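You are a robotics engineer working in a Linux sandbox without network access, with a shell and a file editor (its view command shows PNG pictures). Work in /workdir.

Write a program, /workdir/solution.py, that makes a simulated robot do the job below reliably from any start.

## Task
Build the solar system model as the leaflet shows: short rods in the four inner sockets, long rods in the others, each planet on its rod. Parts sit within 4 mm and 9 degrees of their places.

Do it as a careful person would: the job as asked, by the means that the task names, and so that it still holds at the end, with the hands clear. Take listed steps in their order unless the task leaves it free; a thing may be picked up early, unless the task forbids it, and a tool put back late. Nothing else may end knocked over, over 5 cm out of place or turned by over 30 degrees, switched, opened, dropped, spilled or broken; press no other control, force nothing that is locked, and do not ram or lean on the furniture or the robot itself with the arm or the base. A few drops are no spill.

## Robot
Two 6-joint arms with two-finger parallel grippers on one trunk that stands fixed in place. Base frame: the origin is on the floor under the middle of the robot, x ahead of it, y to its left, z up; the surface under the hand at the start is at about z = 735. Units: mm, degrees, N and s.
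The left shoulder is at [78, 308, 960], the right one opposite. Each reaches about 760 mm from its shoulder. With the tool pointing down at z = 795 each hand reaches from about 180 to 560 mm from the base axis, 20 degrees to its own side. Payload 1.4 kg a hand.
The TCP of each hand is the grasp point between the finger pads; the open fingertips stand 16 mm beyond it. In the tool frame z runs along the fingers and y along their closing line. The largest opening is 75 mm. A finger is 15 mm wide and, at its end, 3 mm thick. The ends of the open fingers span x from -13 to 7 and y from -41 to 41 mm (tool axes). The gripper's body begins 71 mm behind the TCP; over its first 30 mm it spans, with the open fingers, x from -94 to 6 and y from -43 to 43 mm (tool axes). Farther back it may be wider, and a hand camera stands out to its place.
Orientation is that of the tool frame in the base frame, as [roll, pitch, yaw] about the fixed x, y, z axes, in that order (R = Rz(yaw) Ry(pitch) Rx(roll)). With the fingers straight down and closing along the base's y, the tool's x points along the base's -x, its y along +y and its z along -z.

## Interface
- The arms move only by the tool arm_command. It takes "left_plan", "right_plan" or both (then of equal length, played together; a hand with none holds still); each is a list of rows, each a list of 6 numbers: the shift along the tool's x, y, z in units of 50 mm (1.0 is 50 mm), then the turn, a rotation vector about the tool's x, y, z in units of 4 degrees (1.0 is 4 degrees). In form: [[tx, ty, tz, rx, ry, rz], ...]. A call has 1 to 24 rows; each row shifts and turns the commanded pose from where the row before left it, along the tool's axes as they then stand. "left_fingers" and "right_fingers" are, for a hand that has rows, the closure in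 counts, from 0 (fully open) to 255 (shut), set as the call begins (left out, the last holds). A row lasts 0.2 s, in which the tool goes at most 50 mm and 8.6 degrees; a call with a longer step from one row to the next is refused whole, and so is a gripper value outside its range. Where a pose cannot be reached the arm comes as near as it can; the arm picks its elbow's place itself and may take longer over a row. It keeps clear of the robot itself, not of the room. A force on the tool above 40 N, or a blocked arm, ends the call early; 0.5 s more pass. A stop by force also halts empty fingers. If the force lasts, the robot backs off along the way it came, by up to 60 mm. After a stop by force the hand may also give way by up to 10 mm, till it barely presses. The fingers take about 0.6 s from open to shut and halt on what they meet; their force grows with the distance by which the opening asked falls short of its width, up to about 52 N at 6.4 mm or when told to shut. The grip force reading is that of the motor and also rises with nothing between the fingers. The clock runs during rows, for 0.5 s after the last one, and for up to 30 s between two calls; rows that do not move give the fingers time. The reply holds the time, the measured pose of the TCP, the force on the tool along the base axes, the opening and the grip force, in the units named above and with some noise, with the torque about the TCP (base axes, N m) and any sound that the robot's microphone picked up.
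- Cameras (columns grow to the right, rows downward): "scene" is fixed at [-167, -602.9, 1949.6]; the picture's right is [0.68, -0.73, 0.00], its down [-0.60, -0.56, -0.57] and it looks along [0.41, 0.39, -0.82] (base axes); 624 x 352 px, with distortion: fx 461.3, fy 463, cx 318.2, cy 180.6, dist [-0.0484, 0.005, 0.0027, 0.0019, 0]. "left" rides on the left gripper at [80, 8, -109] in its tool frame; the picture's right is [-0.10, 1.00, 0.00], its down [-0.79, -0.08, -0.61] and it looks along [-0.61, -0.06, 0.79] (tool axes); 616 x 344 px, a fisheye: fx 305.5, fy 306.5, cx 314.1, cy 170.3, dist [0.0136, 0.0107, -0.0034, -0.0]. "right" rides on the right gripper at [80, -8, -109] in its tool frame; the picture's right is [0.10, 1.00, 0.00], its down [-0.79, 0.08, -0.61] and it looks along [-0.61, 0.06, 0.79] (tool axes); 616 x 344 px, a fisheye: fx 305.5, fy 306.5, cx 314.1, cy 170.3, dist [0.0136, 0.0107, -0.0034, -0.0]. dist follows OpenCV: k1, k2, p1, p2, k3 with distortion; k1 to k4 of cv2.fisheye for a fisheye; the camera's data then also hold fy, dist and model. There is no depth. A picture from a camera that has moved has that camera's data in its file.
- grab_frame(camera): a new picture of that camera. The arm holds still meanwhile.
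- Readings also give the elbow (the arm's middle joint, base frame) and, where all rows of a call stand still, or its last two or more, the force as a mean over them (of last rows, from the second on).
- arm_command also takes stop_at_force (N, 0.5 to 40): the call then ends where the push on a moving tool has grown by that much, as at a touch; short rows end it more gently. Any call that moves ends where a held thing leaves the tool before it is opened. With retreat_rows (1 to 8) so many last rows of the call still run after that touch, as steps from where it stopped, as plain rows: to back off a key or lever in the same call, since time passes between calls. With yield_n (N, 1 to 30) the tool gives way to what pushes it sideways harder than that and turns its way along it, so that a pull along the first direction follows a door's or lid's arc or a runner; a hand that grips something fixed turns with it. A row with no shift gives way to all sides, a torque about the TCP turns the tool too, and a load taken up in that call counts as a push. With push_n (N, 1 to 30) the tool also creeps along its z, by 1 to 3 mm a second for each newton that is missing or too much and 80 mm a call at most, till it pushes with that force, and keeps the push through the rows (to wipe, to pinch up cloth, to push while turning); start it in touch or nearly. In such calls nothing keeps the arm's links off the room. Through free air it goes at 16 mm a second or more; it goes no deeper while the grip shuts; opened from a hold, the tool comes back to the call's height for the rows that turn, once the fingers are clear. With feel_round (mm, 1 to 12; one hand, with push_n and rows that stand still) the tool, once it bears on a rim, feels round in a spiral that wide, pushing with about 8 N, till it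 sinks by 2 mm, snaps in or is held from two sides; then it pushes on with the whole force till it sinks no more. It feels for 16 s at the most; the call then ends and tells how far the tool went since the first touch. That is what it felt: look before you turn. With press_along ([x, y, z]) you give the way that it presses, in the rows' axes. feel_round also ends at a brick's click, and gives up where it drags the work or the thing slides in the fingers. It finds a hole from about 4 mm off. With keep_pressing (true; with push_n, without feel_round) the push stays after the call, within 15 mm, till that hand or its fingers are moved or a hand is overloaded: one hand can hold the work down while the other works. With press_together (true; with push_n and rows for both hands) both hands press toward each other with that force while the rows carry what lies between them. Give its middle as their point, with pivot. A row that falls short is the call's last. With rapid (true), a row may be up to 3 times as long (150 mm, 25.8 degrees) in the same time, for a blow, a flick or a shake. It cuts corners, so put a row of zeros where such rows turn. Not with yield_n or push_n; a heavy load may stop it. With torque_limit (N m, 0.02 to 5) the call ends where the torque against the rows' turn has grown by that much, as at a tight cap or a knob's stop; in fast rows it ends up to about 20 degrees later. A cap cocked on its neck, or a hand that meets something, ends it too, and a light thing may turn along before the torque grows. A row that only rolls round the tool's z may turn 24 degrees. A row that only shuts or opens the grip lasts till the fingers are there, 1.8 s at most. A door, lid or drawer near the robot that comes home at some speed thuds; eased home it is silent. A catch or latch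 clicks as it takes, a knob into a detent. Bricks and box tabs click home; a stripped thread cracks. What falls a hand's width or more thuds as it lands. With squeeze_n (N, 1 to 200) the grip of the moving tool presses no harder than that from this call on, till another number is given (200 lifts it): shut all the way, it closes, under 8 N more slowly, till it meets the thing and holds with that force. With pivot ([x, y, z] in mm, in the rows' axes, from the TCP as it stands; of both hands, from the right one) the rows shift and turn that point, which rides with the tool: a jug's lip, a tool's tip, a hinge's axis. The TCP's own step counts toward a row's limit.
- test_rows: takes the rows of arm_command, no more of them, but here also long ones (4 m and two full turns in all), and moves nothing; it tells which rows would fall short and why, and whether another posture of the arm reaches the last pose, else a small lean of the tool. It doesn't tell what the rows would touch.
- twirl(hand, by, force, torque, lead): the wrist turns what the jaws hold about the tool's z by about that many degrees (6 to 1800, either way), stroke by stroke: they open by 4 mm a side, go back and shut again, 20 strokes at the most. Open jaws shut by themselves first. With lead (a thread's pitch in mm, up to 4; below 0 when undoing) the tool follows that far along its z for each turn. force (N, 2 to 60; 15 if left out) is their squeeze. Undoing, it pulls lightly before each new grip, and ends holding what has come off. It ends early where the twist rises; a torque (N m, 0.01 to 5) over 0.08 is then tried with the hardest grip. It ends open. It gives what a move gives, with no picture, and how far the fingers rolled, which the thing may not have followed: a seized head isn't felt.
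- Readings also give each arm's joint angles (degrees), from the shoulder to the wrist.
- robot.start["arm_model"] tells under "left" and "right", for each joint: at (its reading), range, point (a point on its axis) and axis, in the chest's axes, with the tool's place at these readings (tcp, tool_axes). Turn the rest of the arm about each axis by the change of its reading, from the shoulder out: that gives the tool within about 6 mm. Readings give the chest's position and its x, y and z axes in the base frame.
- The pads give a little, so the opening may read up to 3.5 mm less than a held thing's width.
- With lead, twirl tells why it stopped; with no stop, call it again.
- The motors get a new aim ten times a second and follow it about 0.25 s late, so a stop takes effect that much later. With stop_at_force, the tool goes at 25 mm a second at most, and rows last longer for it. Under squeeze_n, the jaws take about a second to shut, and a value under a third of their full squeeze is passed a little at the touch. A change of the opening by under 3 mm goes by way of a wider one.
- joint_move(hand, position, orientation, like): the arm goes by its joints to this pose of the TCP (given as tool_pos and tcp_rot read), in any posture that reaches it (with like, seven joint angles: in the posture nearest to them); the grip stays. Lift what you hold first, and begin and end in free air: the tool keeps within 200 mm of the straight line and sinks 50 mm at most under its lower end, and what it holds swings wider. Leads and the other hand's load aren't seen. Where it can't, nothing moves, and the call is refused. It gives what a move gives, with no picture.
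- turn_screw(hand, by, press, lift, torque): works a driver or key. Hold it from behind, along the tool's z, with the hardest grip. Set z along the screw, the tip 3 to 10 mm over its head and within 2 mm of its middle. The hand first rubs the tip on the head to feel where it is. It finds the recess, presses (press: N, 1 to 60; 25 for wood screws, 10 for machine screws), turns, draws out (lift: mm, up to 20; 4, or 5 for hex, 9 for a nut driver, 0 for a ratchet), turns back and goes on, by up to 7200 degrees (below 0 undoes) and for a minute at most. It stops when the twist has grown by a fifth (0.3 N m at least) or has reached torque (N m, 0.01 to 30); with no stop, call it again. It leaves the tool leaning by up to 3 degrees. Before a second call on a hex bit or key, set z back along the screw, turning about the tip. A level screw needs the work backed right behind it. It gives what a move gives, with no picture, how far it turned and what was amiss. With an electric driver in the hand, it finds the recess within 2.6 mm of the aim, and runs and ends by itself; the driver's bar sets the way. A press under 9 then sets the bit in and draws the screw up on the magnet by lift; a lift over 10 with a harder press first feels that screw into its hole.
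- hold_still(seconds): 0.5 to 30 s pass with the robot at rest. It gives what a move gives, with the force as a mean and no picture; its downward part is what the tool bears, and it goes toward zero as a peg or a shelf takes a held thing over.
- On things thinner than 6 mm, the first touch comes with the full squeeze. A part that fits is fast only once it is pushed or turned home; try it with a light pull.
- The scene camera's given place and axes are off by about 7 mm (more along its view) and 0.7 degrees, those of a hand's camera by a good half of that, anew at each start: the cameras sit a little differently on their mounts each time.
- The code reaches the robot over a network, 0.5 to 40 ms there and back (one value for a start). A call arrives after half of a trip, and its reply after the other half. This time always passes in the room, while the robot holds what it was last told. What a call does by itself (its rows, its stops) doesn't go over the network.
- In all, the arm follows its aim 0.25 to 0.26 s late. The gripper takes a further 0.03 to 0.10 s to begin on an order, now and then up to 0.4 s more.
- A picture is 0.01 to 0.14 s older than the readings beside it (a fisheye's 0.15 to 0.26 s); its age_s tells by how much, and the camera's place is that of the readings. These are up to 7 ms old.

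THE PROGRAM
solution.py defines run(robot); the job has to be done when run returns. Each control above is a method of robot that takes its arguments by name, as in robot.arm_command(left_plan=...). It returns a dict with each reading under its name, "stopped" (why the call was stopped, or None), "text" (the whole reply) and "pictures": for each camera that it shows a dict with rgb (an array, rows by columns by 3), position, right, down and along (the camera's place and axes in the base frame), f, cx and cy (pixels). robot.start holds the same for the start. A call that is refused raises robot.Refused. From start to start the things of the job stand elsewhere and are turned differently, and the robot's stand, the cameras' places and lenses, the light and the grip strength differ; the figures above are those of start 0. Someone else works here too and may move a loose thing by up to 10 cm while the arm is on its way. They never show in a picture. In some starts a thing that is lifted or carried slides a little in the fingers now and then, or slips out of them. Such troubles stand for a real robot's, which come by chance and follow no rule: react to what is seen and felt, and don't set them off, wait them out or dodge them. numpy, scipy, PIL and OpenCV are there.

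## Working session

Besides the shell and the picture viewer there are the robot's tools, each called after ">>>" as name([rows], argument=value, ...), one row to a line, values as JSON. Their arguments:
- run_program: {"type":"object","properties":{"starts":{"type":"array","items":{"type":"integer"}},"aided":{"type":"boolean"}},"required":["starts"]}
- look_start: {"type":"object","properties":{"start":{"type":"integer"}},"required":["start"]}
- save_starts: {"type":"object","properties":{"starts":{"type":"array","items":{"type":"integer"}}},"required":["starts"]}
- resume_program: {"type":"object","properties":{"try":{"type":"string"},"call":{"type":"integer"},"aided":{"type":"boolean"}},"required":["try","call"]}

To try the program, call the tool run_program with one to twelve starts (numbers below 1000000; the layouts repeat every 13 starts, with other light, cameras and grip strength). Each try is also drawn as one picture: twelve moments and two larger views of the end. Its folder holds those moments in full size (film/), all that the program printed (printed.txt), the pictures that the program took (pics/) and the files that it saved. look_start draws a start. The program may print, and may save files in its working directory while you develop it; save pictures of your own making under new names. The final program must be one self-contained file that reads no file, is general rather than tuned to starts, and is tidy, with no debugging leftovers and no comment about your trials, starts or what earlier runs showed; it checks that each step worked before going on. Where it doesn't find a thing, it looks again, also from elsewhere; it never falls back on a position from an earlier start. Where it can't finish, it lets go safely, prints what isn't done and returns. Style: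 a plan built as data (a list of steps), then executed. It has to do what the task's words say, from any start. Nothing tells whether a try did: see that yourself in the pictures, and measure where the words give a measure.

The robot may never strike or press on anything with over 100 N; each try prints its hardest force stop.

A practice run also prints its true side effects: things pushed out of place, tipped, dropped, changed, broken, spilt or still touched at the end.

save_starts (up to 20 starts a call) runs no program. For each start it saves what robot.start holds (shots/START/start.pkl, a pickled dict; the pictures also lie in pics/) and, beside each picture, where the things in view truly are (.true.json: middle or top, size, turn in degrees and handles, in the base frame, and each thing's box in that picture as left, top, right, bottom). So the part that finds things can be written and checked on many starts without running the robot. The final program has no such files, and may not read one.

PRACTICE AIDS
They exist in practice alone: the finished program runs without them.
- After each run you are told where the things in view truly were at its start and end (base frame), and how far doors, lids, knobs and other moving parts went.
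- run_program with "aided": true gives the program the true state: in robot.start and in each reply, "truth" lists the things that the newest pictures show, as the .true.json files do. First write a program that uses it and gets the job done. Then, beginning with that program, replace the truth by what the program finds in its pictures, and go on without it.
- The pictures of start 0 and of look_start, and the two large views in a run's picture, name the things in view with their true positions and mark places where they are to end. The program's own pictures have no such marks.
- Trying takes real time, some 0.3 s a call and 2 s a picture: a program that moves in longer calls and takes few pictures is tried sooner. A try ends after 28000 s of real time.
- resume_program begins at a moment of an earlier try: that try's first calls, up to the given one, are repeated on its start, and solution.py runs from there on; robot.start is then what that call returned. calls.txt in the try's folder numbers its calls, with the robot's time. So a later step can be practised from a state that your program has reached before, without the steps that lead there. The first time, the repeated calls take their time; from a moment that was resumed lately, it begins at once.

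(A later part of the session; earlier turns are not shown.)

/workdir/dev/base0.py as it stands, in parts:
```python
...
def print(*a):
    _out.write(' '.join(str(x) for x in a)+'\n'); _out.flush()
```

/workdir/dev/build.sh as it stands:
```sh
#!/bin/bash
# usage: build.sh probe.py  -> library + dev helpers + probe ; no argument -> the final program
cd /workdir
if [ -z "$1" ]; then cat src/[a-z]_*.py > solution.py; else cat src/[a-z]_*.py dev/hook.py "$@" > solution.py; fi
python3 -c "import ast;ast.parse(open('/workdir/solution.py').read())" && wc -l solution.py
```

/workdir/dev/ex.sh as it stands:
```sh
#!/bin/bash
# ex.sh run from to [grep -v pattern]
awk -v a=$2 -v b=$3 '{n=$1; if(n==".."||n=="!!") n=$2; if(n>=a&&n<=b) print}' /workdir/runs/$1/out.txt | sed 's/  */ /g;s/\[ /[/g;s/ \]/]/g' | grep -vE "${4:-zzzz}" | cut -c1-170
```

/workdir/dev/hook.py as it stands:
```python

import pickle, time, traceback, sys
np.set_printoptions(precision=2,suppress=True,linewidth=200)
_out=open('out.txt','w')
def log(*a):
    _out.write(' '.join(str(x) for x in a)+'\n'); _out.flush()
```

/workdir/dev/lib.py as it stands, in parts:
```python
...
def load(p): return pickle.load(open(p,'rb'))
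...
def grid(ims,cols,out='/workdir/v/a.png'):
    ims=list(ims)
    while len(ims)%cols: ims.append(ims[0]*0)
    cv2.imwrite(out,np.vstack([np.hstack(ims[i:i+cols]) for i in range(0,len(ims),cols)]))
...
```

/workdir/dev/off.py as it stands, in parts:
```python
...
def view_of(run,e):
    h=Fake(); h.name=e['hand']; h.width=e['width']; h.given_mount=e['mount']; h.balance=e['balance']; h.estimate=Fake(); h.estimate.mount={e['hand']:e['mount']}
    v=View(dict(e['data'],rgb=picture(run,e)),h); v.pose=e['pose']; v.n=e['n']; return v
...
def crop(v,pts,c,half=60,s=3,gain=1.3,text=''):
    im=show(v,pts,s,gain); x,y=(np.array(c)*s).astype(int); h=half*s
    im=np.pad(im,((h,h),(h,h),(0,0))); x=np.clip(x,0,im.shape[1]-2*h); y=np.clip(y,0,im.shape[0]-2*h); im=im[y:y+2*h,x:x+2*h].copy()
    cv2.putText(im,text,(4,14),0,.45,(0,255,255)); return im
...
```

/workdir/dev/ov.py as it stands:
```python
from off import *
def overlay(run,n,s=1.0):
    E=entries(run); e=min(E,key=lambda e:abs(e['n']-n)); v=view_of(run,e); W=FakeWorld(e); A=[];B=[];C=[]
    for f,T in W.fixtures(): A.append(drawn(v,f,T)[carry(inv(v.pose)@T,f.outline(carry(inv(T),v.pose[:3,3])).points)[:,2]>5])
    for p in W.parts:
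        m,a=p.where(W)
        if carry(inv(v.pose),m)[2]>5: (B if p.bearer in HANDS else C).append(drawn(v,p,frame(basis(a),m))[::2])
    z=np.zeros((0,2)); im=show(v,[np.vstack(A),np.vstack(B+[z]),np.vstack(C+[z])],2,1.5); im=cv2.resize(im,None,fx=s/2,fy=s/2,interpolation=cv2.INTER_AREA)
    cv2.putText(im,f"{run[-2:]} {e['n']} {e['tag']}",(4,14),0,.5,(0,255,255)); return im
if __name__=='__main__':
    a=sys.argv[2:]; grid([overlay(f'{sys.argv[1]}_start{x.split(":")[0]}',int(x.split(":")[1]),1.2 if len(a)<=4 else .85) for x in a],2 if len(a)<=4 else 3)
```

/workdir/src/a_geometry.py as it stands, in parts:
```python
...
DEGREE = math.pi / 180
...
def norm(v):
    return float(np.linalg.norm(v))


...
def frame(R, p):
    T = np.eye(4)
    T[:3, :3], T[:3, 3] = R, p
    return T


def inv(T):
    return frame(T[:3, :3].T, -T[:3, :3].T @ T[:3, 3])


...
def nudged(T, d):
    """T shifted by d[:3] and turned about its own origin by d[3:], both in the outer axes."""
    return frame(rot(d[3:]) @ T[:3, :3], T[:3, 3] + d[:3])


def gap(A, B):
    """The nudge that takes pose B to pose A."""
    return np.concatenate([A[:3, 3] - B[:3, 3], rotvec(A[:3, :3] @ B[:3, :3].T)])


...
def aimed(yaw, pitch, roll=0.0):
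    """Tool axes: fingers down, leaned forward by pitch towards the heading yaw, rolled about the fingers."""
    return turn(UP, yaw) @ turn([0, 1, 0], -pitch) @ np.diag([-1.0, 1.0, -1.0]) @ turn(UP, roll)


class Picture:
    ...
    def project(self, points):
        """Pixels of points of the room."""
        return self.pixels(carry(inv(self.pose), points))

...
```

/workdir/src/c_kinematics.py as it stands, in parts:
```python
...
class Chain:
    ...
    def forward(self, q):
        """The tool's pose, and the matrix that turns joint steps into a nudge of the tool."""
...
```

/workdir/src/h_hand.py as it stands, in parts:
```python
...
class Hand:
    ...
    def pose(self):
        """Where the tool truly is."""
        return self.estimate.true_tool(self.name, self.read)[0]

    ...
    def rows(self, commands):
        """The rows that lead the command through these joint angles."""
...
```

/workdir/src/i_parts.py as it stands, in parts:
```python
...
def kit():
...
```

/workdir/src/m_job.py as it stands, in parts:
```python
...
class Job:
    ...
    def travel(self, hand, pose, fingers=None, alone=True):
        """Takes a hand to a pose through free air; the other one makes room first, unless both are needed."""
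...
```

```bash
cd /workdir; for s in 40 46; do echo == $s; dev/ex.sh 018_start$s 0 999 'press|watch|travel|line err' | cut -c1-150; done
```

```text
== 40
 0 0 SWEEP 
 16 28 LOCATE base
 16 28 LOCATE tray
 16 28 LOCATE rack
 16 28 LOCATE leaflet
 16 28 SURVEYED {'Mercury': [359.0, -235.0, 753.0], 'Venus': [678.0, -146.0, 749.0], 'Earth': [340.0, -186.0, 757.0], 'Mars': [370.0, -38.0, 747.0], '
 16 28 ===== Earth
 18 52 check Earth 6 0.77 moved [0.2 -1.3 -0.2] tilt 0 true [345.0, -194.0, 758.0] tilt 0
 18 52 check Earth 3 0.77 moved [0. -0.1 -0.3] tilt 0 true [345.0, -194.0, 758.0] tilt 0
 18 52 PICK Earth right cost 1.5 open 48.0 pitch 0 [341. -188. 757.] tray
 22 64 check Earth 5 0.79 moved [0.2 0.1 -0.2] tilt 0 true [345.0, -194.0, 758.0] tilt 0
 38 104 INSPECT 0 [0. -0. -1.] tilt 52 true [301.0, 52.0, 1069.0] tilt 51
 38 104 SETDOWN Earth
 43 115 release at [338. 38. 750.] tilt 1
 45 119 ===== Mercury
 47 122 check Mercury 6 0.76 moved [0.6 -0.7 -0.5] tilt 0 true [364.0, -242.0, 754.0] tilt 0
 47 122 check Mercury 3 0.76 moved [0. -0. -0.5] tilt 0 true [364.0, -242.0, 754.0] tilt 0
 47 122 PICK Mercury right cost 1.4 open 40.0 pitch 0 [360. -235. 753.] tray
 49 127 check Mercury 5 0.86 moved [-0.4 0.1 -0.4] tilt 0 true [364.0, -242.0, 754.0] tilt 0
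 64 162 INSPECT 0 [-0. 0. -1.] tilt 51 true [301.0, 52.0, 1069.0] tilt 52
 64 162 SETDOWN Mercury
 70 174 release at [439. -49. 744.] tilt 0
 72 178 ===== Jupiter
 74 181 check Jupiter 6 0.83 moved [-1.3 0.2 -0.5] tilt 0 true [572.0, -113.0, 768.0] tilt 0
 74 181 check Jupiter 3 0.81 moved [-0.8 -0.6 -0.3] tilt 0 true [572.0, -113.0, 768.0] tilt 0
 74 181 check Venus 4 0.47 moved [-2.1 0.6 -0.8] tilt 0 true [678.0, -149.0, 750.0] tilt 0
 74 181 PICK Jupiter right cost 1.4 open 66.0 pitch 15 [569. -108. 767.] tray
 76 185 check Jupiter 5 0.87 moved [-0. -0.2 -0.2] tilt 0 true [572.0, -113.0, 768.0] tilt 0
 92 223 INSPECT 0 [-0.26 -0. -0.97] tilt 64 true [302.0, 52.0, 1071.0] tilt 63
 92 223 SETDOWN Jupiter
 98 234 release at [480. -168. 765.] tilt 0
 100 238 ===== Saturn
 102 241 check Saturn 6 0.9 moved [-0. 0.2 -0.1] tilt 0 true [631.0, -284.0, 754.0] tilt 0
 102 241 check Saturn 3 0.9 moved [-0. -0. -0.1] tilt 0 true [631.0, -284.0, 754.0] tilt 0
 102 241 check Venus 4 0.49 moved [-5.7 -1.8 -0.5] tilt 0 true [678.0, -149.0, 750.0] tilt 0
 102 241 PICK Saturn right cost 4.0 open 74.0 pitch 30 [626. -280. 754.] table
 104 244 check Saturn 5 0.86 moved [0.2 0.1 0.1] tilt 1 true [631.0, -284.0, 754.0] tilt 0
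 120 283 INSPECT 0 [-0.49 -0. -0.87] tilt 76 true [302.0, 53.0, 1069.0] tilt 77
 120 283 SETDOWN Saturn
 126 294 release at [552. -168. 761.] tilt 0
 128 298 ===== Venus
 130 301 check Venus 6 0.42 moved [5.4 3.6 1.6] tilt 0 true [678.0, -149.0, 750.0] tilt 0
 130 301 FIND_PLANET Venus
 132 304 check Venus 6 0.49 moved [-5.5 -0.7 -0.5] tilt 0 true [678.0, -149.0, 750.0] tilt 0
 132 304 check Venus 3 0.48 moved [-0.3 -0.1 -0.3] tilt 0 true [678.0, -149.0, 750.0] tilt 0
 132 304 PICK Venus right cost 5.2 open 47.0 pitch 45 [676. -144. 749.] table
 134 307 check Venus 5 0.74 moved [0.5 -2.1 -0.5] tilt 0 true [678.0, -149.0, 750.0] tilt 0
 150 346 INSPECT 0 [-0.71 0. -0.7] tilt 90 true [302.0, 53.0, 1071.0] tilt 90
 150 346 SETDOWN Venus
 155 357 release at [410. -20. 748.] tilt 0
 157 361 ===== Mars
 159 365 check Mars 6 0.84 moved [0.6 0.1 -0.2] tilt 0 true [372.0, -45.0, 747.0] tilt 155
 159 365 check Mars 3 0.84 moved [0. 0. -0.2] tilt 0 true [372.0, -45.0, 747.0] tilt 155
 159 365 PICK Mars right cost 0.6 open 43.0 pitch 0 [370. -38. 747.] table
 161 368 check Mars 5 0.85 moved [0.3 -0. -0.2] tilt 0 true [372.0, -45.0, 747.0] tilt 155
 176 404 INSPECT 0 [-0. -0. -1.] tilt 51 true [301.0, 53.0, 1070.0] tilt 115
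 176 404 SETDOWN Mars
 182 417 release at [328. -50. 746.] tilt 0
 184 421 ===== Uranus
 186 424 check Uranus 6 0.92 moved [0.3 0.2 -0.5] tilt 0 true [411.0, -180.0, 761.0] tilt 0
 186 424 check Uranus 3 0.92 moved [0. 0. -0.5] tilt 0 true [411.0, -180.0, 761.0] tilt 0
 186 424 PICK Uranus right cost 1.3 open 53.0 pitch 0 [408. -173. 760.] tray
 188 427 check Uranus 5 0.92 moved [-0.1 -0.2 -0.1] tilt 0 true [411.0, -180.0, 761.0] tilt 0
 204 465 INSPECT 0 [0. -0. -1.] tilt 52 true [303.0, 53.0, 1070.0] tilt 53
 204 465 SETDOWN Uranus
 209 475 release at [409. -159. 759.] tilt 0
 211 479 ===== Neptune
 213 482 check Neptune 6 0.89 moved [1.7 0.8 -1.2] tilt 0 true [601.0, -216.0, 768.0] tilt 0
 213 482 check Neptune 3 0.89 moved [1.6 0.7 -1.] tilt 0 true [601.0, -216.0, 768.0] tilt 0
 213 482 PICK Neptune right cost 2.5 open 52.0 pitch 15 [596. -212. 768.] tray
 215 486 check Neptune 5 0.9 moved [1.7 0.4 -0.5] tilt 0 true [601.0, -216.0, 768.0] tilt 0
 231 524 INSPECT 0 [-0.26 0. -0.96] tilt 64 
 231 524 SETDOWN Neptune
 237 535 release at [359. -9. 751.] tilt 0
 239 539 END cpu 60 undone ['a short rod in the socket of Mercury', 'a short rod in the socket of Venus', 'a short rod in the socket of Earth', 'a sho
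== 46
 0 0 SWEEP 
 16 28 LOCATE base
 16 28 LOCATE tray
 16 28 LOCATE rack
 16 28 LOCATE leaflet
 16 28 SURVEYED {'Mercury': [276.0, -359.0, 745.0], 'Venus': [195.0, 423.0, 749.0], 'Earth': [216.0, -304.0, 749.0], 'Mars': [256.0, -180.0, 755.0], '
 16 28 ===== Earth
 19 59 check Earth 6 0.88 moved [2. 0.3 -0.1] tilt 0 true [219.0, -297.0, 750.0] tilt 154
 19 59 check Earth 3 0.88 moved [0. 0. -0.1] tilt 0 true [219.0, -297.0, 750.0] tilt 154
 19 59 PICK Earth right cost 1.2 open 48.0 pitch 15 [218. -303. 749.] table
 21 64 check Earth 5 0.88 moved [-0. 0.1 0.1] tilt 0 true [219.0, -297.0, 750.0] tilt 154
 36 99 INSPECT 0 [0.26 0. -0.96] tilt 41 true [300.0, 66.0, 1069.0] tilt 165
 36 99 SETDOWN Earth
 41 110 release at [279. -89. 751.] tilt 0
 43 114 ===== Mercury
 45 117 check Mercury 6 0.84 moved [0.2 0.8 0.2] tilt 0 true [278.0, -353.0, 746.0] tilt 0
 45 117 check Mercury 3 0.84 moved [0. 0. 0.2] tilt 0 true [278.0, -353.0, 746.0] tilt 0
 45 117 PICK Mercury right cost 1.1 open 40.0 pitch 0 [277. -358. 745.] table
 47 120 check Mercury 5 0.79 moved [-0. -0.1 0.2] tilt 0 true [278.0, -353.0, 746.0] tilt 0
 63 159 INSPECT 0 [0. 0. -1.] tilt 51 true [302.0, 65.0, 1068.0] tilt 51
 63 159 SETDOWN Mercury
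 68 169 release at [320. -229. 752.] tilt 0
 70 173 ===== Jupiter
 72 175 check Jupiter 6 0.83 moved [0.6 -0.5 -0.5] tilt 0 true [472.0, -156.0, 768.0] tilt 0
 72 175 check Jupiter 3 0.84 moved [-0.2 0. -0.6] tilt 0 true [472.0, -156.0, 768.0] tilt 0
 72 175 PICK Jupiter right cost 1.5 open 66.0 pitch 0 [472. -161. 767.] tray
 74 179 check Jupiter 5 0.87 moved [-0.5 -0.9 -0.6] tilt 0 true [472.0, -156.0, 768.0] tilt 0
 90 217 INSPECT 0 [-0. -0. -1.] tilt 52 true [301.0, 66.0, 1070.0] tilt 51
 90 217 SETDOWN Jupiter
 96 228 release at [391. -218. 766.] tilt 0
 98 232 ===== Saturn
 100 235 check Saturn 6 0.95 moved [0.4 0.4 -0.] tilt 0 true [433.0, -263.0, 770.0] tilt 0
 100 235 check Saturn 3 0.95 moved [0.4 0.4 -0.] tilt 0 true [433.0, -263.0, 770.0] tilt 0
 100 235 PICK Saturn right cost 2.0 open 74.0 pitch 0 [432. -268. 770.] tray
 102 238 check Saturn 5 0.92 moved [0.4 0.2 0.1] tilt 0 true [433.0, -263.0, 770.0] tilt 0
 118 277 INSPECT 0 [0.01 -0. -1.] tilt 52 true [300.0, 67.0, 1068.0] tilt 52
 118 277 SETDOWN Saturn
 125 292 release at [469. -219. 762.] tilt 0
 127 296 ===== Venus
 130 303 check Venus 6 None moved [0. 0. 0.] tilt 0 true [560.0, -236.0, 750.0] tilt 0
 130 303 check Venus 3 None moved [0. 0. 0.] tilt 0 true [560.0, -236.0, 750.0] tilt 0
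 130 303 PICK Venus left cost 2.0 open 47.0 pitch 15 [195. 423. 749.] table
 132 309 check Venus 5 0.21 moved [-2.4 4.1 -0.1] tilt 0 true [560.0, -236.0, 750.0] tilt 0
 132 309 TROUBLE in pick Venus is not where it was
 132 309 RECOVER 
 132 309 ===== Mars
 135 318 check Mars 6 0.89 moved [-0.1 -1.7 -0.1] tilt 0 true [259.0, -175.0, 756.0] tilt 0
 135 318 check Mars 3 0.89 moved [0. -0. -0.2] tilt 0 true [259.0, -175.0, 756.0] tilt 0
 135 318 PICK Mars left cost 2.3 open 43.0 pitch 15 [258. -181. 755.] tray
 137 323 check Mars 5 0.87 moved [-1. -0.1 -0.4] tilt 0 true [259.0, -175.0, 756.0] tilt 0
 141 330 TROUBLE in pick the fingers did not close on the Mars
 141 330 RECOVER 
 141 330 ===== Uranus
 143 334 check Uranus 6 0.89 moved [-0. -0. -0.] tilt 0 true [338.0, -152.0, 761.0] tilt 0
 143 334 check Uranus 3 0.89 moved [0. 0. -0.] tilt 0 true [338.0, -152.0, 761.0] tilt 0
 143 334 PICK Uranus right cost 2.0 open 53.0 pitch 0 [337. -157. 760.] tray
 147 346 check Uranus 5 0.89 moved [-0.1 -0.3 -0.1] tilt 0 true [338.0, -152.0, 761.0] tilt 0
 163 385 INSPECT 0 [-0. -0. -1.] tilt 52 true [300.0, 67.0, 1068.0] tilt 51
 163 385 SETDOWN Uranus
 170 401 release at [508. -99. 751.] tilt 0
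 172 404 ===== Neptune
 174 410 check Neptune 6 0.91 moved [1.1 0.5 -1.2] tilt 0 true [509.0, -263.0, 768.0] tilt 0
 174 410 check Neptune 3 0.91 moved [1. 0.5 -1.1] tilt 0 true [509.0, -263.0, 768.0] tilt 0
 174 410 PICK Neptune right cost 1.4 open 52.0 pitch 0 [508. -268. 768.] tray
 176 414 check Neptune 5 0.9 moved [0.9 0.2 -0.3] tilt 0 true [509.0, -263.0, 768.0] tilt 0
 192 453 INSPECT 0 [-0. 0.01 -1.] tilt 52 true [301.0, 66.0, 1070.0] tilt 50
 192 453 SETDOWN Neptune
 197 464 release at [249. -40. 753.] tilt 0
 199 468 END cpu 57 undone ['a short rod in the socket of Mercury', 'a short rod in the socket of Venus', 'a short rod in the socket of Earth', 'a sho
```

```bash
cd /workdir/dev; cat > h1.py <<'E'
from off import *
def tiles(run,sel=None,half=36,s=3):
    L=load(f'/workdir/runs/{run}/log.pkl'); E={e['n']:e for e in L['pics']}; out=[]
    for name,axis,S,a,r in L['sights']:
        if sel and name not in sel: continue
        for n,T in S:
            v=view_of(run,E[n]); c=v.project(T[:3,3]); own=E[n]['hand']==[p[1] for p in E[n]['parts'] if p[0]==name][0]
            p=kit()[1][name]; d=norm(T[:3,3]-v.pose[:3,3]); h=int(p.radius/d*306*1.7)
            im=crop(v,[v.project(T[:3,3]+T[:3,:3]@(-axis*p.drop))],c,h,4,1.2,f'{name} {n}'); out.append(cv2.resize(im,(200,200)))
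    return out
if __name__=='__main__': grid(sum([tiles(r) for r in sys.argv[1:]],[]),8)
E
python3 h1.py 018_start40
```

```text
(no output)
```

View /workdir/v/a.png

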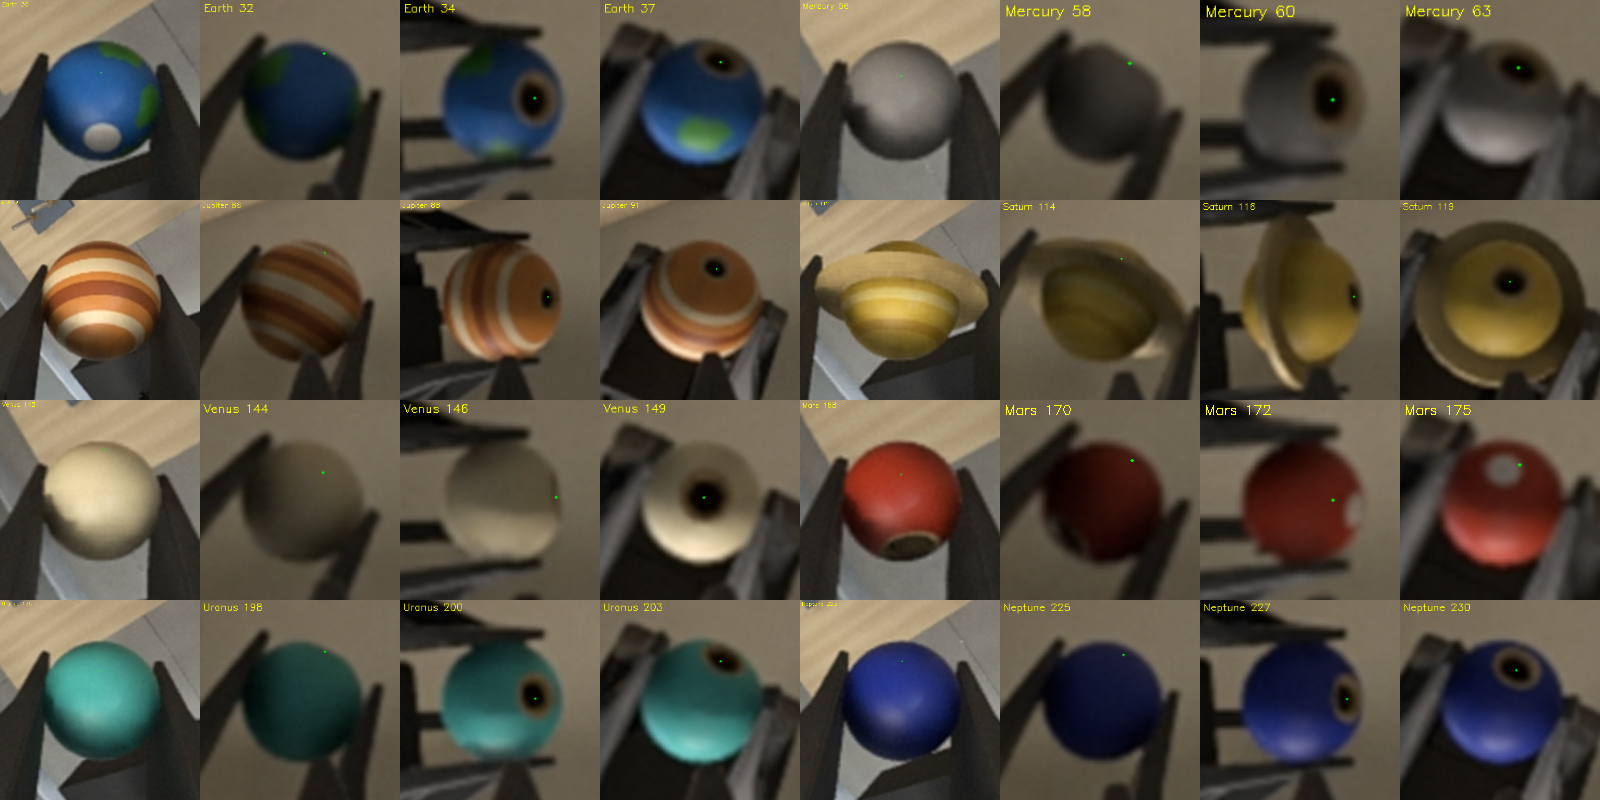

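```bash
cd /workdir/dev; cat > h2.py <<'E'
from h1 import *
grid(tiles('018_start42',('Saturn','Uranus','Neptune','Mercury'))+tiles('018_start46',('Earth','Mercury'))+tiles('018_start51',('Jupiter','Mercury','Mars','Venus')),8)
E
python3 h2.py; for s in 42 51; do echo == $s; ./ex.sh 018_start$s 0 999 'press|watch|travel|line err|check .* [35] |=====|SETDOWN|LOCATE' | cut -c1-120; done; ./ex.sh 018_start46 133 141
```

```text
== 42
 0 0 SWEEP 
 16 28 SURVEYED {'Mercury': [274.0, -2.0, 745.0], 'Venus': [538.0, -300.0, 749.0], 'Earth': [277.0, -170.0, 749.0], 'Mar
 18 52 check Earth 6 0.86 moved [1.3 -0.5 -0.3] tilt 0 true [280.0, -170.0, 750.0] tilt 0
 18 52 PICK Earth right cost 2.1 open 48.0 pitch 15 [279. -170. 749.] table
 38 104 INSPECT 0 [0.26 -0. -0.96] tilt 41 true [302.0, 60.0, 1070.0] tilt 41
 44 119 release at [340. -50. 749.] tilt 0
 48 126 check Mercury 6 0.86 moved [1.5 1.6 0.3] tilt 0 true [277.0, -1.0, 746.0] tilt 0
 48 126 PICK Mercury right cost 0.7 open 40.0 pitch 0 [275. -0. 745.] table
 65 166 INSPECT 0 [-0. 0. -1.] tilt 52 true [301.0, 60.0, 1070.0] tilt 51
 71 179 release at [309. 21. 744.] tilt 0
 75 187 check Jupiter 6 0.84 moved [-2.4 0.2 -1.1] tilt 0 true [628.0, -228.0, 760.0] tilt 0
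 75 187 PICK Jupiter right cost 1.5 open 66.0 pitch 30 [626. -226. 759.] table
 92 226 INSPECT 0 [-0.51 0. -0.86] tilt 76 true [302.0, 60.0, 1070.0] tilt 76
 98 239 release at [431. -167. 766.] tilt 1
 102 246 check Saturn 6 0.9 moved [-0.4 -0.1 -0.3] tilt 38 true [463.0, -107.0, 763.0] tilt 39
 102 246 PICK Saturn right cost 5.0 open 74.0 pitch 32 [462. -106. 763.] tray
 119 286 INSPECT 0 [0.13 -0. -0.99] tilt 46 true [302.0, 62.0, 1069.0] tilt 46
 125 301 release at [520. -169. 762.] tilt 0
 129 309 check Venus 6 0.09 moved [3.2 4.5 0.6] tilt 0 true [505.0, -352.0, 750.0] tilt 0
 129 309 FIND_PLANET Venus
 131 312 check Venus 6 0.8 moved [-1.2 0.1 -0.7] tilt 0 true [505.0, -352.0, 750.0] tilt 0
 131 312 PICK Venus right cost 1.6 open 47.0 pitch 0 [503. -352. 749.] table
 149 354 INSPECT 0 [-0.01 -0. -1.] tilt 52 true [301.0, 60.0, 1071.0] tilt 52
 156 369 release at [289. -30. 748.] tilt 0
 160 377 check Mars 6 0.92 moved [0.1 1.2 -0.9] tilt 0 true [336.0, -181.0, 756.0] tilt 0
 160 377 PICK Mars right cost 1.2 open 43.0 pitch 0 [335. -180. 755.] tray
 177 416 INSPECT 0 [-0. 0. -1.] tilt 51 true [300.0, 60.0, 1072.0] tilt 52
 182 427 release at [360. -169. 754.] tilt 0
 186 433 check Uranus 6 0.92 moved [-0.4 -0.4 -0.2] tilt 0 true [376.0, -349.0, 753.0] tilt 46
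 186 433 PICK Uranus right cost 4.6 open 53.0 pitch 15 [375. -349. 752.] table
 204 475 INSPECT 0 [0.25 0. -0.97] tilt 41 true [302.0, 62.0, 1071.0] tilt 39
 210 492 release at [310. 180. 754.] tilt 0
 215 505 check Neptune 6 0.91 moved [-0.3 -1.3 -0.9] tilt 0 
 215 505 PICK Neptune right cost 7.3 open 52.0 pitch 38 [639. -142. 752.] table
 232 546 INSPECT 0 [-0.61 -0. -0.79] tilt 82 
 237 557 release at [310. 262. 753.] tilt 13
 239 561 END cpu 60 undone ['a short rod in the socket of Mercury', 'a short rod in the socket of Venus', 'a short rod i
== 51
 0 0 SWEEP 
 16 30 SURVEYED {'Mercury': [234.0, -81.0, 745.0], 'Venus': [454.0, -258.0, 757.0], 'Earth': [242.0, -332.0, 749.0], 'Ma
 19 61 check Earth 6 0.0 moved [1.8 12.1 -0.6] tilt 0 true [305.0, -375.0, 750.0] tilt 0
 19 61 FIND_PLANET Earth
 21 65 check Earth 6 0.42 moved [1.2 6.8 0.2] tilt 0 true [305.0, -375.0, 750.0] tilt 0
 21 65 SWEEP 
 39 101 check Earth 6 0.87 moved [0.1 0.1 -0.3] tilt 0 true [305.0, -375.0, 750.0] tilt 0
 39 101 PICK Earth right cost 0.9 open 48.0 pitch 0 [300. -378. 749.] table
 57 142 INSPECT 0 [0. -0. -1.] tilt 51 true [300.0, 62.0, 1069.0] tilt 52
 63 155 release at [250. -9. 749.] tilt 0
 67 161 check Mercury 6 0.85 moved [0.3 -1.5 0.2] tilt 0 true [237.0, -80.0, 746.0] tilt 0
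 67 161 PICK Mercury right cost 0.6 open 40.0 pitch 0 [234. -82. 745.] table
 84 199 INSPECT 0 [-0. -0. -1.] tilt 51 true [302.0, 64.0, 1069.0] tilt 51
 89 210 release at [249. -89. 745.] tilt 0
 93 218 check Jupiter 6 0.86 moved [-0.9 -0.1 -0.3] tilt 0 true [576.0, -106.0, 759.0] tilt 106
 93 218 PICK Jupiter right cost 1.2 open 66.0 pitch 30 [573. -112. 759.] table
 111 259 INSPECT 0 [-0.5 -0. -0.86] tilt 76 true [301.0, 64.0, 1067.0] tilt 121
 116 269 release at [392. -217. 768.] tilt 1
 120 277 check Saturn 6 0.92 moved [-0.7 1.2 -0.4] tilt 1 true [531.0, -297.0, 762.0] tilt 0
 120 277 PICK Saturn right cost 1.1 open 74.0 pitch 0 [527. -301. 762.] tray
 138 321 INSPECT 0 [0. -0. -1.] tilt 51 true [301.0, 65.0, 1069.0] tilt 52
 143 332 release at [332. -99. 754.] tilt 0
 147 339 check Venus 6 0.9 moved [-0.3 0.9 -0.4] tilt 0 true [456.0, -254.0, 758.0] tilt 0
 147 339 PICK Venus right cost 1.4 open 47.0 pitch 0 [452. -257. 757.] tray
 165 380 INSPECT 0 [0. -0. -1.] tilt 51 true [300.0, 62.0, 1071.0] tilt 51
 170 390 release at [469. -219. 757.] tilt 0
 174 397 check Mars 6 0.91 moved [-0.1 0.4 -0.8] tilt 0 true [292.0, -154.0, 756.0] tilt 0
 174 397 PICK Mars right cost 1.1 open 43.0 pitch 0 [289. -156. 755.] tray
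 191 436 INSPECT 0 [-0. -0. -1.] tilt 52 true [301.0, 64.0, 1072.0] tilt 52
 197 450 release at [450. -111. 745.] tilt 0
 201 458 check Uranus 6 0.92 moved [0.3 0.6 -0.6] tilt 0 true [305.0, -248.0, 761.0] tilt 0
 201 458 PICK Uranus right cost 1.3 open 53.0 pitch 0 [301. -250. 760.] tray
 219 499 INSPECT 0 [0. -0. -1.] tilt 52 true [302.0, 64.0, 1070.0] tilt 50
 224 510 release at [309. -219. 760.] tilt 0
 228 517 check Neptune 6 0.92 moved [-0.2 -0.7 -0.9] tilt 0 true [576.0, -214.0, 752.0] tilt 0
 228 517 PICK Neptune right cost 3.1 open 52.0 pitch 15 [573. -219. 752.] table
 246 559 INSPECT 0 [-0.27 0. -0.96] tilt 64 true [301.0, 63.0, 1072.0] tilt 63
 252 573 release at [259. 147. 751.] tilt 0
 254 577 END cpu 68 undone ['a short rod in the socket of Mercury', 'a short rod in the socket of Venus', 'a short rod i
 134 318 travel left [247. -163. 836.] err [-3.59 1.75 -5.24]
 135 318 check Mars 6 0.89 moved [-0.1 -1.7 -0.1] tilt 0 true [259.0, -175.0, 756.0] tilt 0
 135 318 check Mars 3 0.89 moved [0. -0. -0.2] tilt 0 true [259.0, -175.0, 756.0] tilt 0
 135 318 PICK Mars left cost 2.3 open 43.0 pitch 15 [258. -181. 755.] tray
 136 323 travel left [269. -174. 806.] err [3.75 0.79 4.4]
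 137 323 check Mars 5 0.87 moved [-1. -0.1 -0.4] tilt 0 true [259.0, -175.0, 756.0] tilt 0
 138 325 line err [3.28 1.14 20.13] F [1.2 -0.3 1.3]
 141 330 line err [-0.05 1.88 -3.1] F [2.8 -5.4 -1.4]
 141 330 TROUBLE in pick the fingers did not close on the Mars
 141 330 RECOVER 
 141 330 ===== Uranus
```

View /workdir/v/a.png

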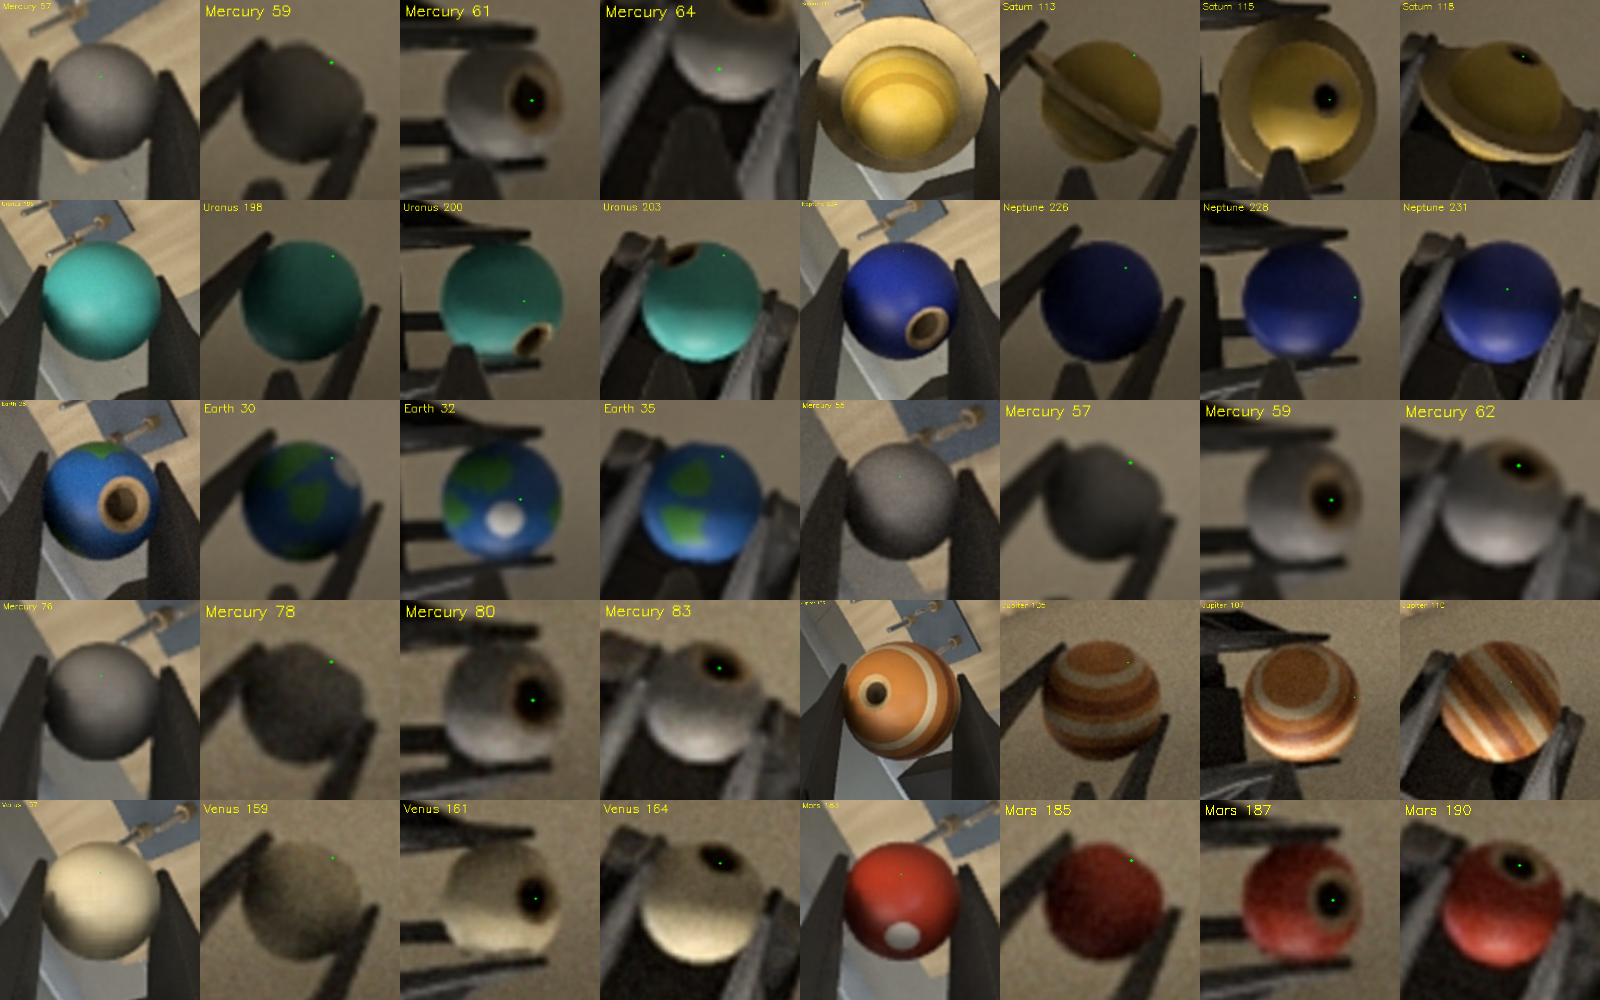

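```bash
cd /workdir/dev; python3 ov.py 018 42:64 42:61 46:130 46:137; python3 - <<'E'
from off import *
L=load('/workdir/runs/018_start46/log.pkl')
for m in L['moves']:
    if 134<=m[0]<=141: print(m[0],m[1],np.degrees(m[2][-1]),np.degrees(m[3]),m[4])
import pickle
S=load(glob.glob('/workdir/shots/*/start.pkl')[0]); print(S['arm_model']['left']['range'])
for run in ('40','42','46','51'):
    L=load(f'/workdir/runs/018_start{run}/log.pkl'); E={e['n']:e for e in L['pics']}; D=[]
    for name,axis,S,a,r in L['sights']:
        D.append([ (inv(E[n]['pose'])[:3,:3]@(T[:3,3]-[p[2] for p in E[n]['parts'] if p[0]==name][0]))[:2] for n,T in S])
    D=np.array(D); print(run,np.median(D,0).ravel(),np.abs(D-np.median(D,0)).max(0).ravel())
E
grep -n "^13[6-9]\|^140" ../runs/018_start46/calls.txt | cut -c1-200
```

```text
134 left [68.68 56.81 53.54 57.85 87.18 -0.5 ] [68.67 56.94 53.15 58.14 87.39 -0.51] follow
136 left [ 65.97  61.56  48.39  65.05  72.09 -85.46] [ 66.17  60.76  49.04  64.64  72.64 -85.1 ] follow
138 left [ 67.92  65.12  53.57  56.65  71.72 -83.18] [ 67.23  62.38  52.52  59.45  72.33 -83.94] follow
139 left [ 67.67  64.33  53.33  56.92  72.14 -83.53] [ 67.1   62.26  52.63  59.3   72.34 -84.02] grip
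140 left [ 67.53  64.2   53.45  56.76  72.15 -83.61] [ 67.01  62.34  52.7   59.15  72.44 -84.02] grip
141 left [ 65.87  60.29  49.47  64.24  71.82 -85.31] [ 65.63  59.82  48.29  66.81  72.39 -85.46] follow
[[-148.0, 173.0], [-88.0, 118.0], [0.0, 0.0], [2.0, 175.0], [-88.0, 88.0], [2.0, 178.0], [-118.0, 118.0]]
40 [-0.02  0.07  0.83 -2.53  1.02 -1.4   1.54 -1.93] [0.1  0.44 1.04 1.77 0.79 0.7  1.19 1.43]
42 [ 0.2   0.01  3.   -1.38  2.82  1.04  3.18 -0.46] [ 0.23  0.39  1.36  0.74  3.29  0.95  6.29 10.68]
46 [ 0.06  0.03  0.69 -4.2  -0.52 -1.9   0.43 -3.24] [0.12 0.18 1.03 3.55 2.34 3.63 1.15 3.16]
51 [-0.   -0.06  3.03 -1.14  3.73  1.56  3.25  0.43] [0.28 0.2  1.12 1.65 0.95 2.48 1.07 1.73]
136:136 323.1 s arm_command
137:137 323.1 s grab_frame
138:138 325.1 s arm_command
139:139 326.2 s arm_command
140:140 327.3 s arm_command
```

View /workdir/v/a.png

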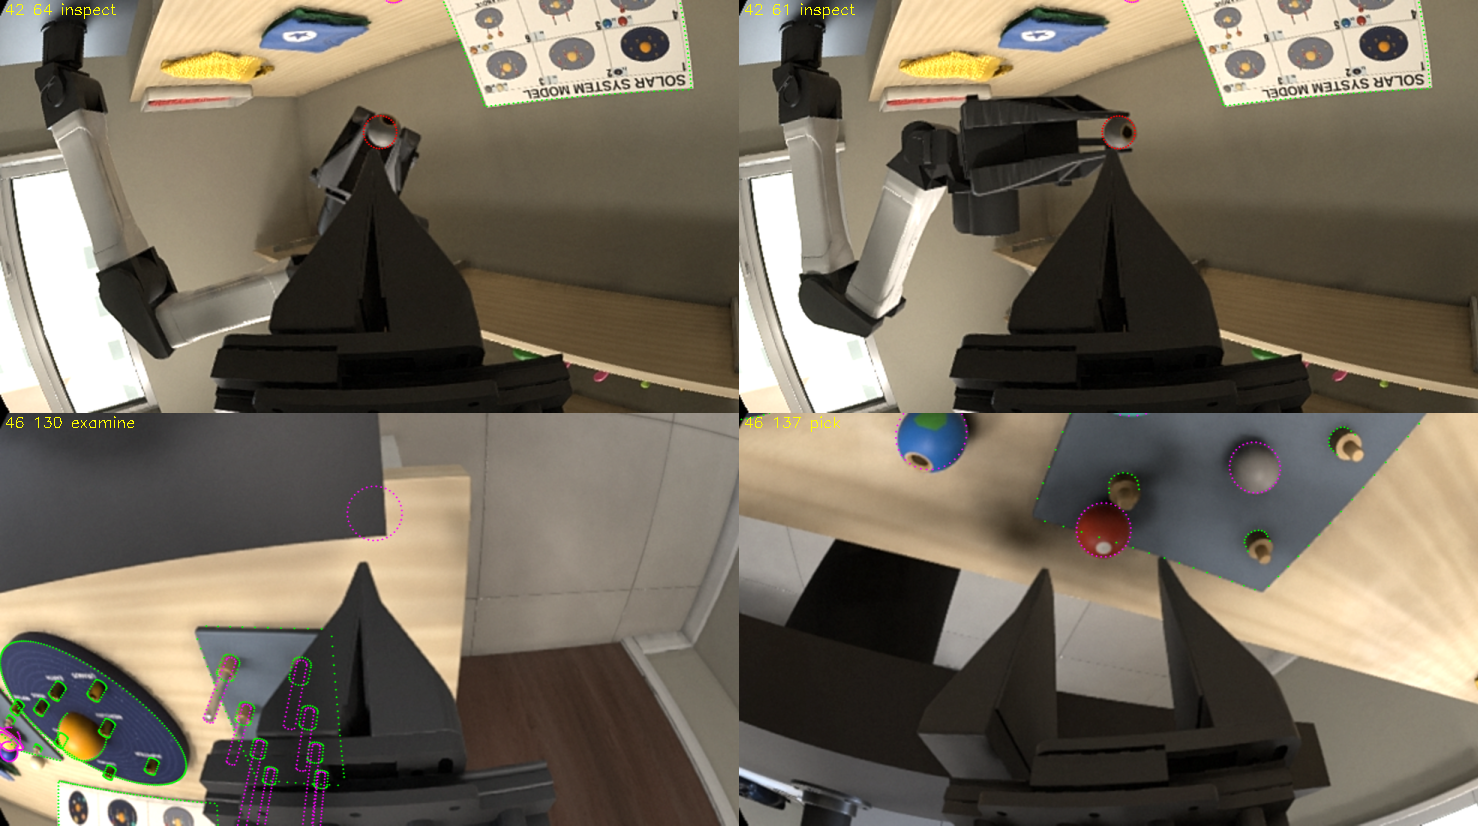

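```bash
cd /workdir; cat > dev/p13.py <<'E'
def dev_run(robot):
    job=Job(robot); h=job.hands['right']
    job.travel(h,frame(aimed(0,0),[330,-100,950]),alone=False)
    def test(goal,n=12):
        last=h.chain.forward(h.command)[0]; step=gap(goal,last); rows=[]
        for _ in range(n):
            R=last[:3,:3].T; rows.append([float(v) for v in np.concatenate([R@step[:3]/50,R@step[3:]/DEGREE/4])/n]); last=nudged(last,step/n)
        return robot.test_rows(right_plan=rows)
    for g in (frame(aimed(0,0),[330,-100,800]),frame(aimed(0,0),[200,-100,760]),frame(aimed(0,0,180),[230,-100,760]),frame(aimed(0,0,90),[180,-100,760]),frame(aimed(0,0),[900,-100,760])):
        r=test(g); log({k:v for k,v in r.items() if k!='pictures'})
E
dev/build.sh dev/spy.py dev/p13.py
```

```text
2237 solution.py
```

>>> run_program(starts=[46], aided=true)

```text
start 46: the program ran to its end; ended at 3 s after 2 calls; force stops 0; side effects: none; picture: runs/019_start46/film.png
truly, at the start (base frame, mm): solar system base middle [411.0, 51.0, 766.0], turned -91.0 degrees; short rod middle [319.0, 359.0, 773.0], turned -96.0 degrees; small grey planet middle [278.0, -353.0, 746.0], turned -32.0 degrees; short rod middle [313.0, 299.0, 773.0], turned -96.0 degrees; cream planet middle [560.0, -236.0, 750.0], turned -106.0 degrees; short rod middle [379.0, 353.0, 773.0], turned -96.0 degrees; blue and green planet middle [219.0, -297.0, 750.0], turned -176.0 degrees; short rod middle [373.0, 293.0, 773.0], turned -96.0 degrees; red planet middle [259.0, -175.0, 756.0], turned -55.0 degrees; long rod middle [438.0, 347.0, 790.0], turned -96.0 degrees; striped orange planet middle [472.0, -156.0, 768.0], turned 47.0 degrees; long rod middle [432.0, 287.0, 790.0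], turned -96.0 degrees; ringed yellow planet middle [433.0, -263.0, 770.0], turned -90.0 degrees; long rod middle [498.0, 341.0, 790.0], turned -96.0 degrees; teal planet middle [338.0, -152.0, 761.0], turned -169.0 degrees; long rod middle [492.0, 281.0, 790.0], turned -96.0 degrees
truly, at the end (base frame, mm): solar system base middle [411.0, 51.0, 766.0], turned -91.0 degrees; short rod middle [319.0, 359.0, 773.0], turned -96.0 degrees; small grey planet middle [278.0, -353.0, 746.0], turned -32.0 degrees; short rod middle [313.0, 299.0, 773.0], turned -96.0 degrees; cream planet middle [560.0, -236.0, 750.0], turned -106.0 degrees; short rod middle [379.0, 353.0, 773.0], turned -96.0 degrees; blue and green planet middle [219.0, -297.0, 750.0], turned -176.0 degrees; short rod middle [373.0, 293.0, 773.0], turned -96.0 degrees; red planet middle [259.0, -175.0, 756.0], turned -55.0 degrees; long rod middle [438.0, 347.0, 790.0], turned -96.0 degrees; striped orange planet middle [472.0, -156.0, 768.0], turned 47.0 degrees; long rod middle [432.0, 287.0, 790.0], turned -96.0 degrees; ringed yellow planet middle [433.0, -263.0, 770.0], turned -90.0 degrees; long rod middle [498.0, 341.0, 790.0], turned -96.0 degrees; teal planet middle [338.0, -152.0, 761.0], turned -169.0 degrees; long rod middle [492.0, 281.0, 790.0], turned -96.0 degrees
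```

```bash
cd /workdir; cut -c1-900 runs/019_start46/out.txt; cat runs/019_start46/calls.txt
```

```text
Traceback (most recent call last):
  File "solution.py", line 2225, in run
    try: (dev_run if 'dev_run' in globals() else _run)(robot)
         ~~~~~~~~~~~~~~~~~~~~~~~~~~~~~~~~~~~~~~~~~~~~~^^^^^^^
  File "solution.py", line 2237, in dev_run
    r=test(g); log({k:v for k,v in r.items() if k!='pictures'})
  File "solution.py", line 2235, in test
    return robot.test_rows(right_plan=rows)
           ~~~~~~~~~~~~~~~^^^^^^^^^^^^^^^^^
  File "solution.py", line 2156, in call
    read=frame(from_euler(r[h+'_tcp_rot']),r[h+'_tool_pos']); c=s.job.hands[h].chain
                          ~^^^^^^^^^^^^^^
KeyError: 'right_tcp_rot'

   2      3 END cpu 0 undone ['a short rod in the socket of Mercury', 'a short rod in the socket of Venus', 'a short rod in the socket of Earth', 'a short rod in the socket of Mars', 'Mercury on its rod', 'Venus on its rod', 'Earth on its rod', 'Mars on its rod', 'a long rod in the socket of Jupiter', 'a long rod in the socket of Saturn', 'a long rod in the socket of Uranus', 'a long rod in the socket of Neptune', 'Jupiter on its rod', 'Saturn on its rod', 'Uranus on its rod', 'Neptune on its rod']
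1 3.4 s arm_command
2 3.4 s test_rows
```

```bash
cd /workdir; cat > dev/p13.py <<'E'
def dev_run(robot):
    job=Job(robot); h=job.hands['right']
    job.travel(h,frame(aimed(0,0),[330,-100,950]),alone=False)
    def test(poses):
        last=h.chain.forward(h.command)[0]; rows=[]
        for P in poses:
            step=gap(P,last); R=last[:3,:3].T; rows.append([float(v) for v in np.concatenate([R@step[:3]/50,R@step[3:]/DEGREE/4])]); last=P
        return robot.robot.test_rows(right_plan=rows)
    for R in (aimed(0,0),aimed(0,0,90),aimed(-90,0,90),aimed(60,0,0),aimed(60,0,-60),aimed(60,0,110),aimed(0,-20),aimed(0,20),aimed(0,20,90)):
        r=test([frame(R,[340,-100,850])]+[frame(R,[x,-100,750]) for x in range(340,110,-10)]); log({k:v for k,v in r.items() if k!='pictures'})
E
dev/build.sh dev/spy.py dev/p13.py
```

```text
2237 solution.py
```

>>> run_program(starts=[46], aided=true)

```text
start 46: the program ran to its end; ended at 4 s after 10 calls; force stops 0; side effects: none; picture: runs/020_start46/film.png
truly, at the start (base frame, mm): solar system base middle [411.0, 51.0, 766.0], turned -91.0 degrees; short rod middle [319.0, 359.0, 773.0], turned -96.0 degrees; small grey planet middle [278.0, -353.0, 746.0], turned -32.0 degrees; short rod middle [313.0, 299.0, 773.0], turned -96.0 degrees; cream planet middle [560.0, -236.0, 750.0], turned -106.0 degrees; short rod middle [379.0, 353.0, 773.0], turned -96.0 degrees; blue and green planet middle [219.0, -297.0, 750.0], turned -176.0 degrees; short rod middle [373.0, 293.0, 773.0], turned -96.0 degrees; red planet middle [259.0, -175.0, 756.0], turned -55.0 degrees; long rod middle [438.0, 347.0, 790.0], turned -96.0 degrees; striped orange planet middle [472.0, -156.0, 768.0], turned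 47.0 degrees; long rod middle [432.0, 287.0, 790.0], turned -96.0 degrees; ringed yellow planet middle [433.0, -263.0, 770.0], turned -90.0 degrees; long rod middle [498.0, 341.0, 790.0], turned -96.0 degrees; teal planet middle [338.0, -152.0, 761.0], turned -169.0 degrees; long rod middle [492.0, 281.0, 790.0], turned -96.0 degrees
truly, at the end (base frame, mm): solar system base middle [411.0, 51.0, 766.0], turned -91.0 degrees; short rod middle [319.0, 359.0, 773.0], turned -96.0 degrees; small grey planet middle [278.0, -353.0, 746.0], turned -32.0 degrees; short rod middle [313.0, 299.0, 773.0], turned -96.0 degrees; cream planet middle [560.0, -236.0, 750.0], turned -106.0 degrees; short rod middle [379.0, 353.0, 773.0], turned -96.0 degrees; blue and green planet middle [219.0, -297.0, 750.0], turned -176.0 degrees; short rod middle [373.0, 293.0, 773.0], turned -96.0 degrees; red planet middle [259.0, -175.0, 756.0], turned -55.0 degrees; long rod middle [438.0, 347.0, 790.0], turned -96.0 degrees; striped orange planet middle [472.0, -156.0, 768.0], turned 47.0 degrees; long rod middle [432.0, 287.0, 790.0], turned -96.0 degrees; ringed yellow planet middle [433.0, -263.0, 770.0], turned -90.0 degrees; long rod middle [498.0, 341.0, 790.0], turned -96.0 degrees; teal planet middle [338.0, -152.0, 761.0], turned -169.0 degrees; long rod middle [492.0, 281.0, 790.0], turned -96.0 degrees
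```

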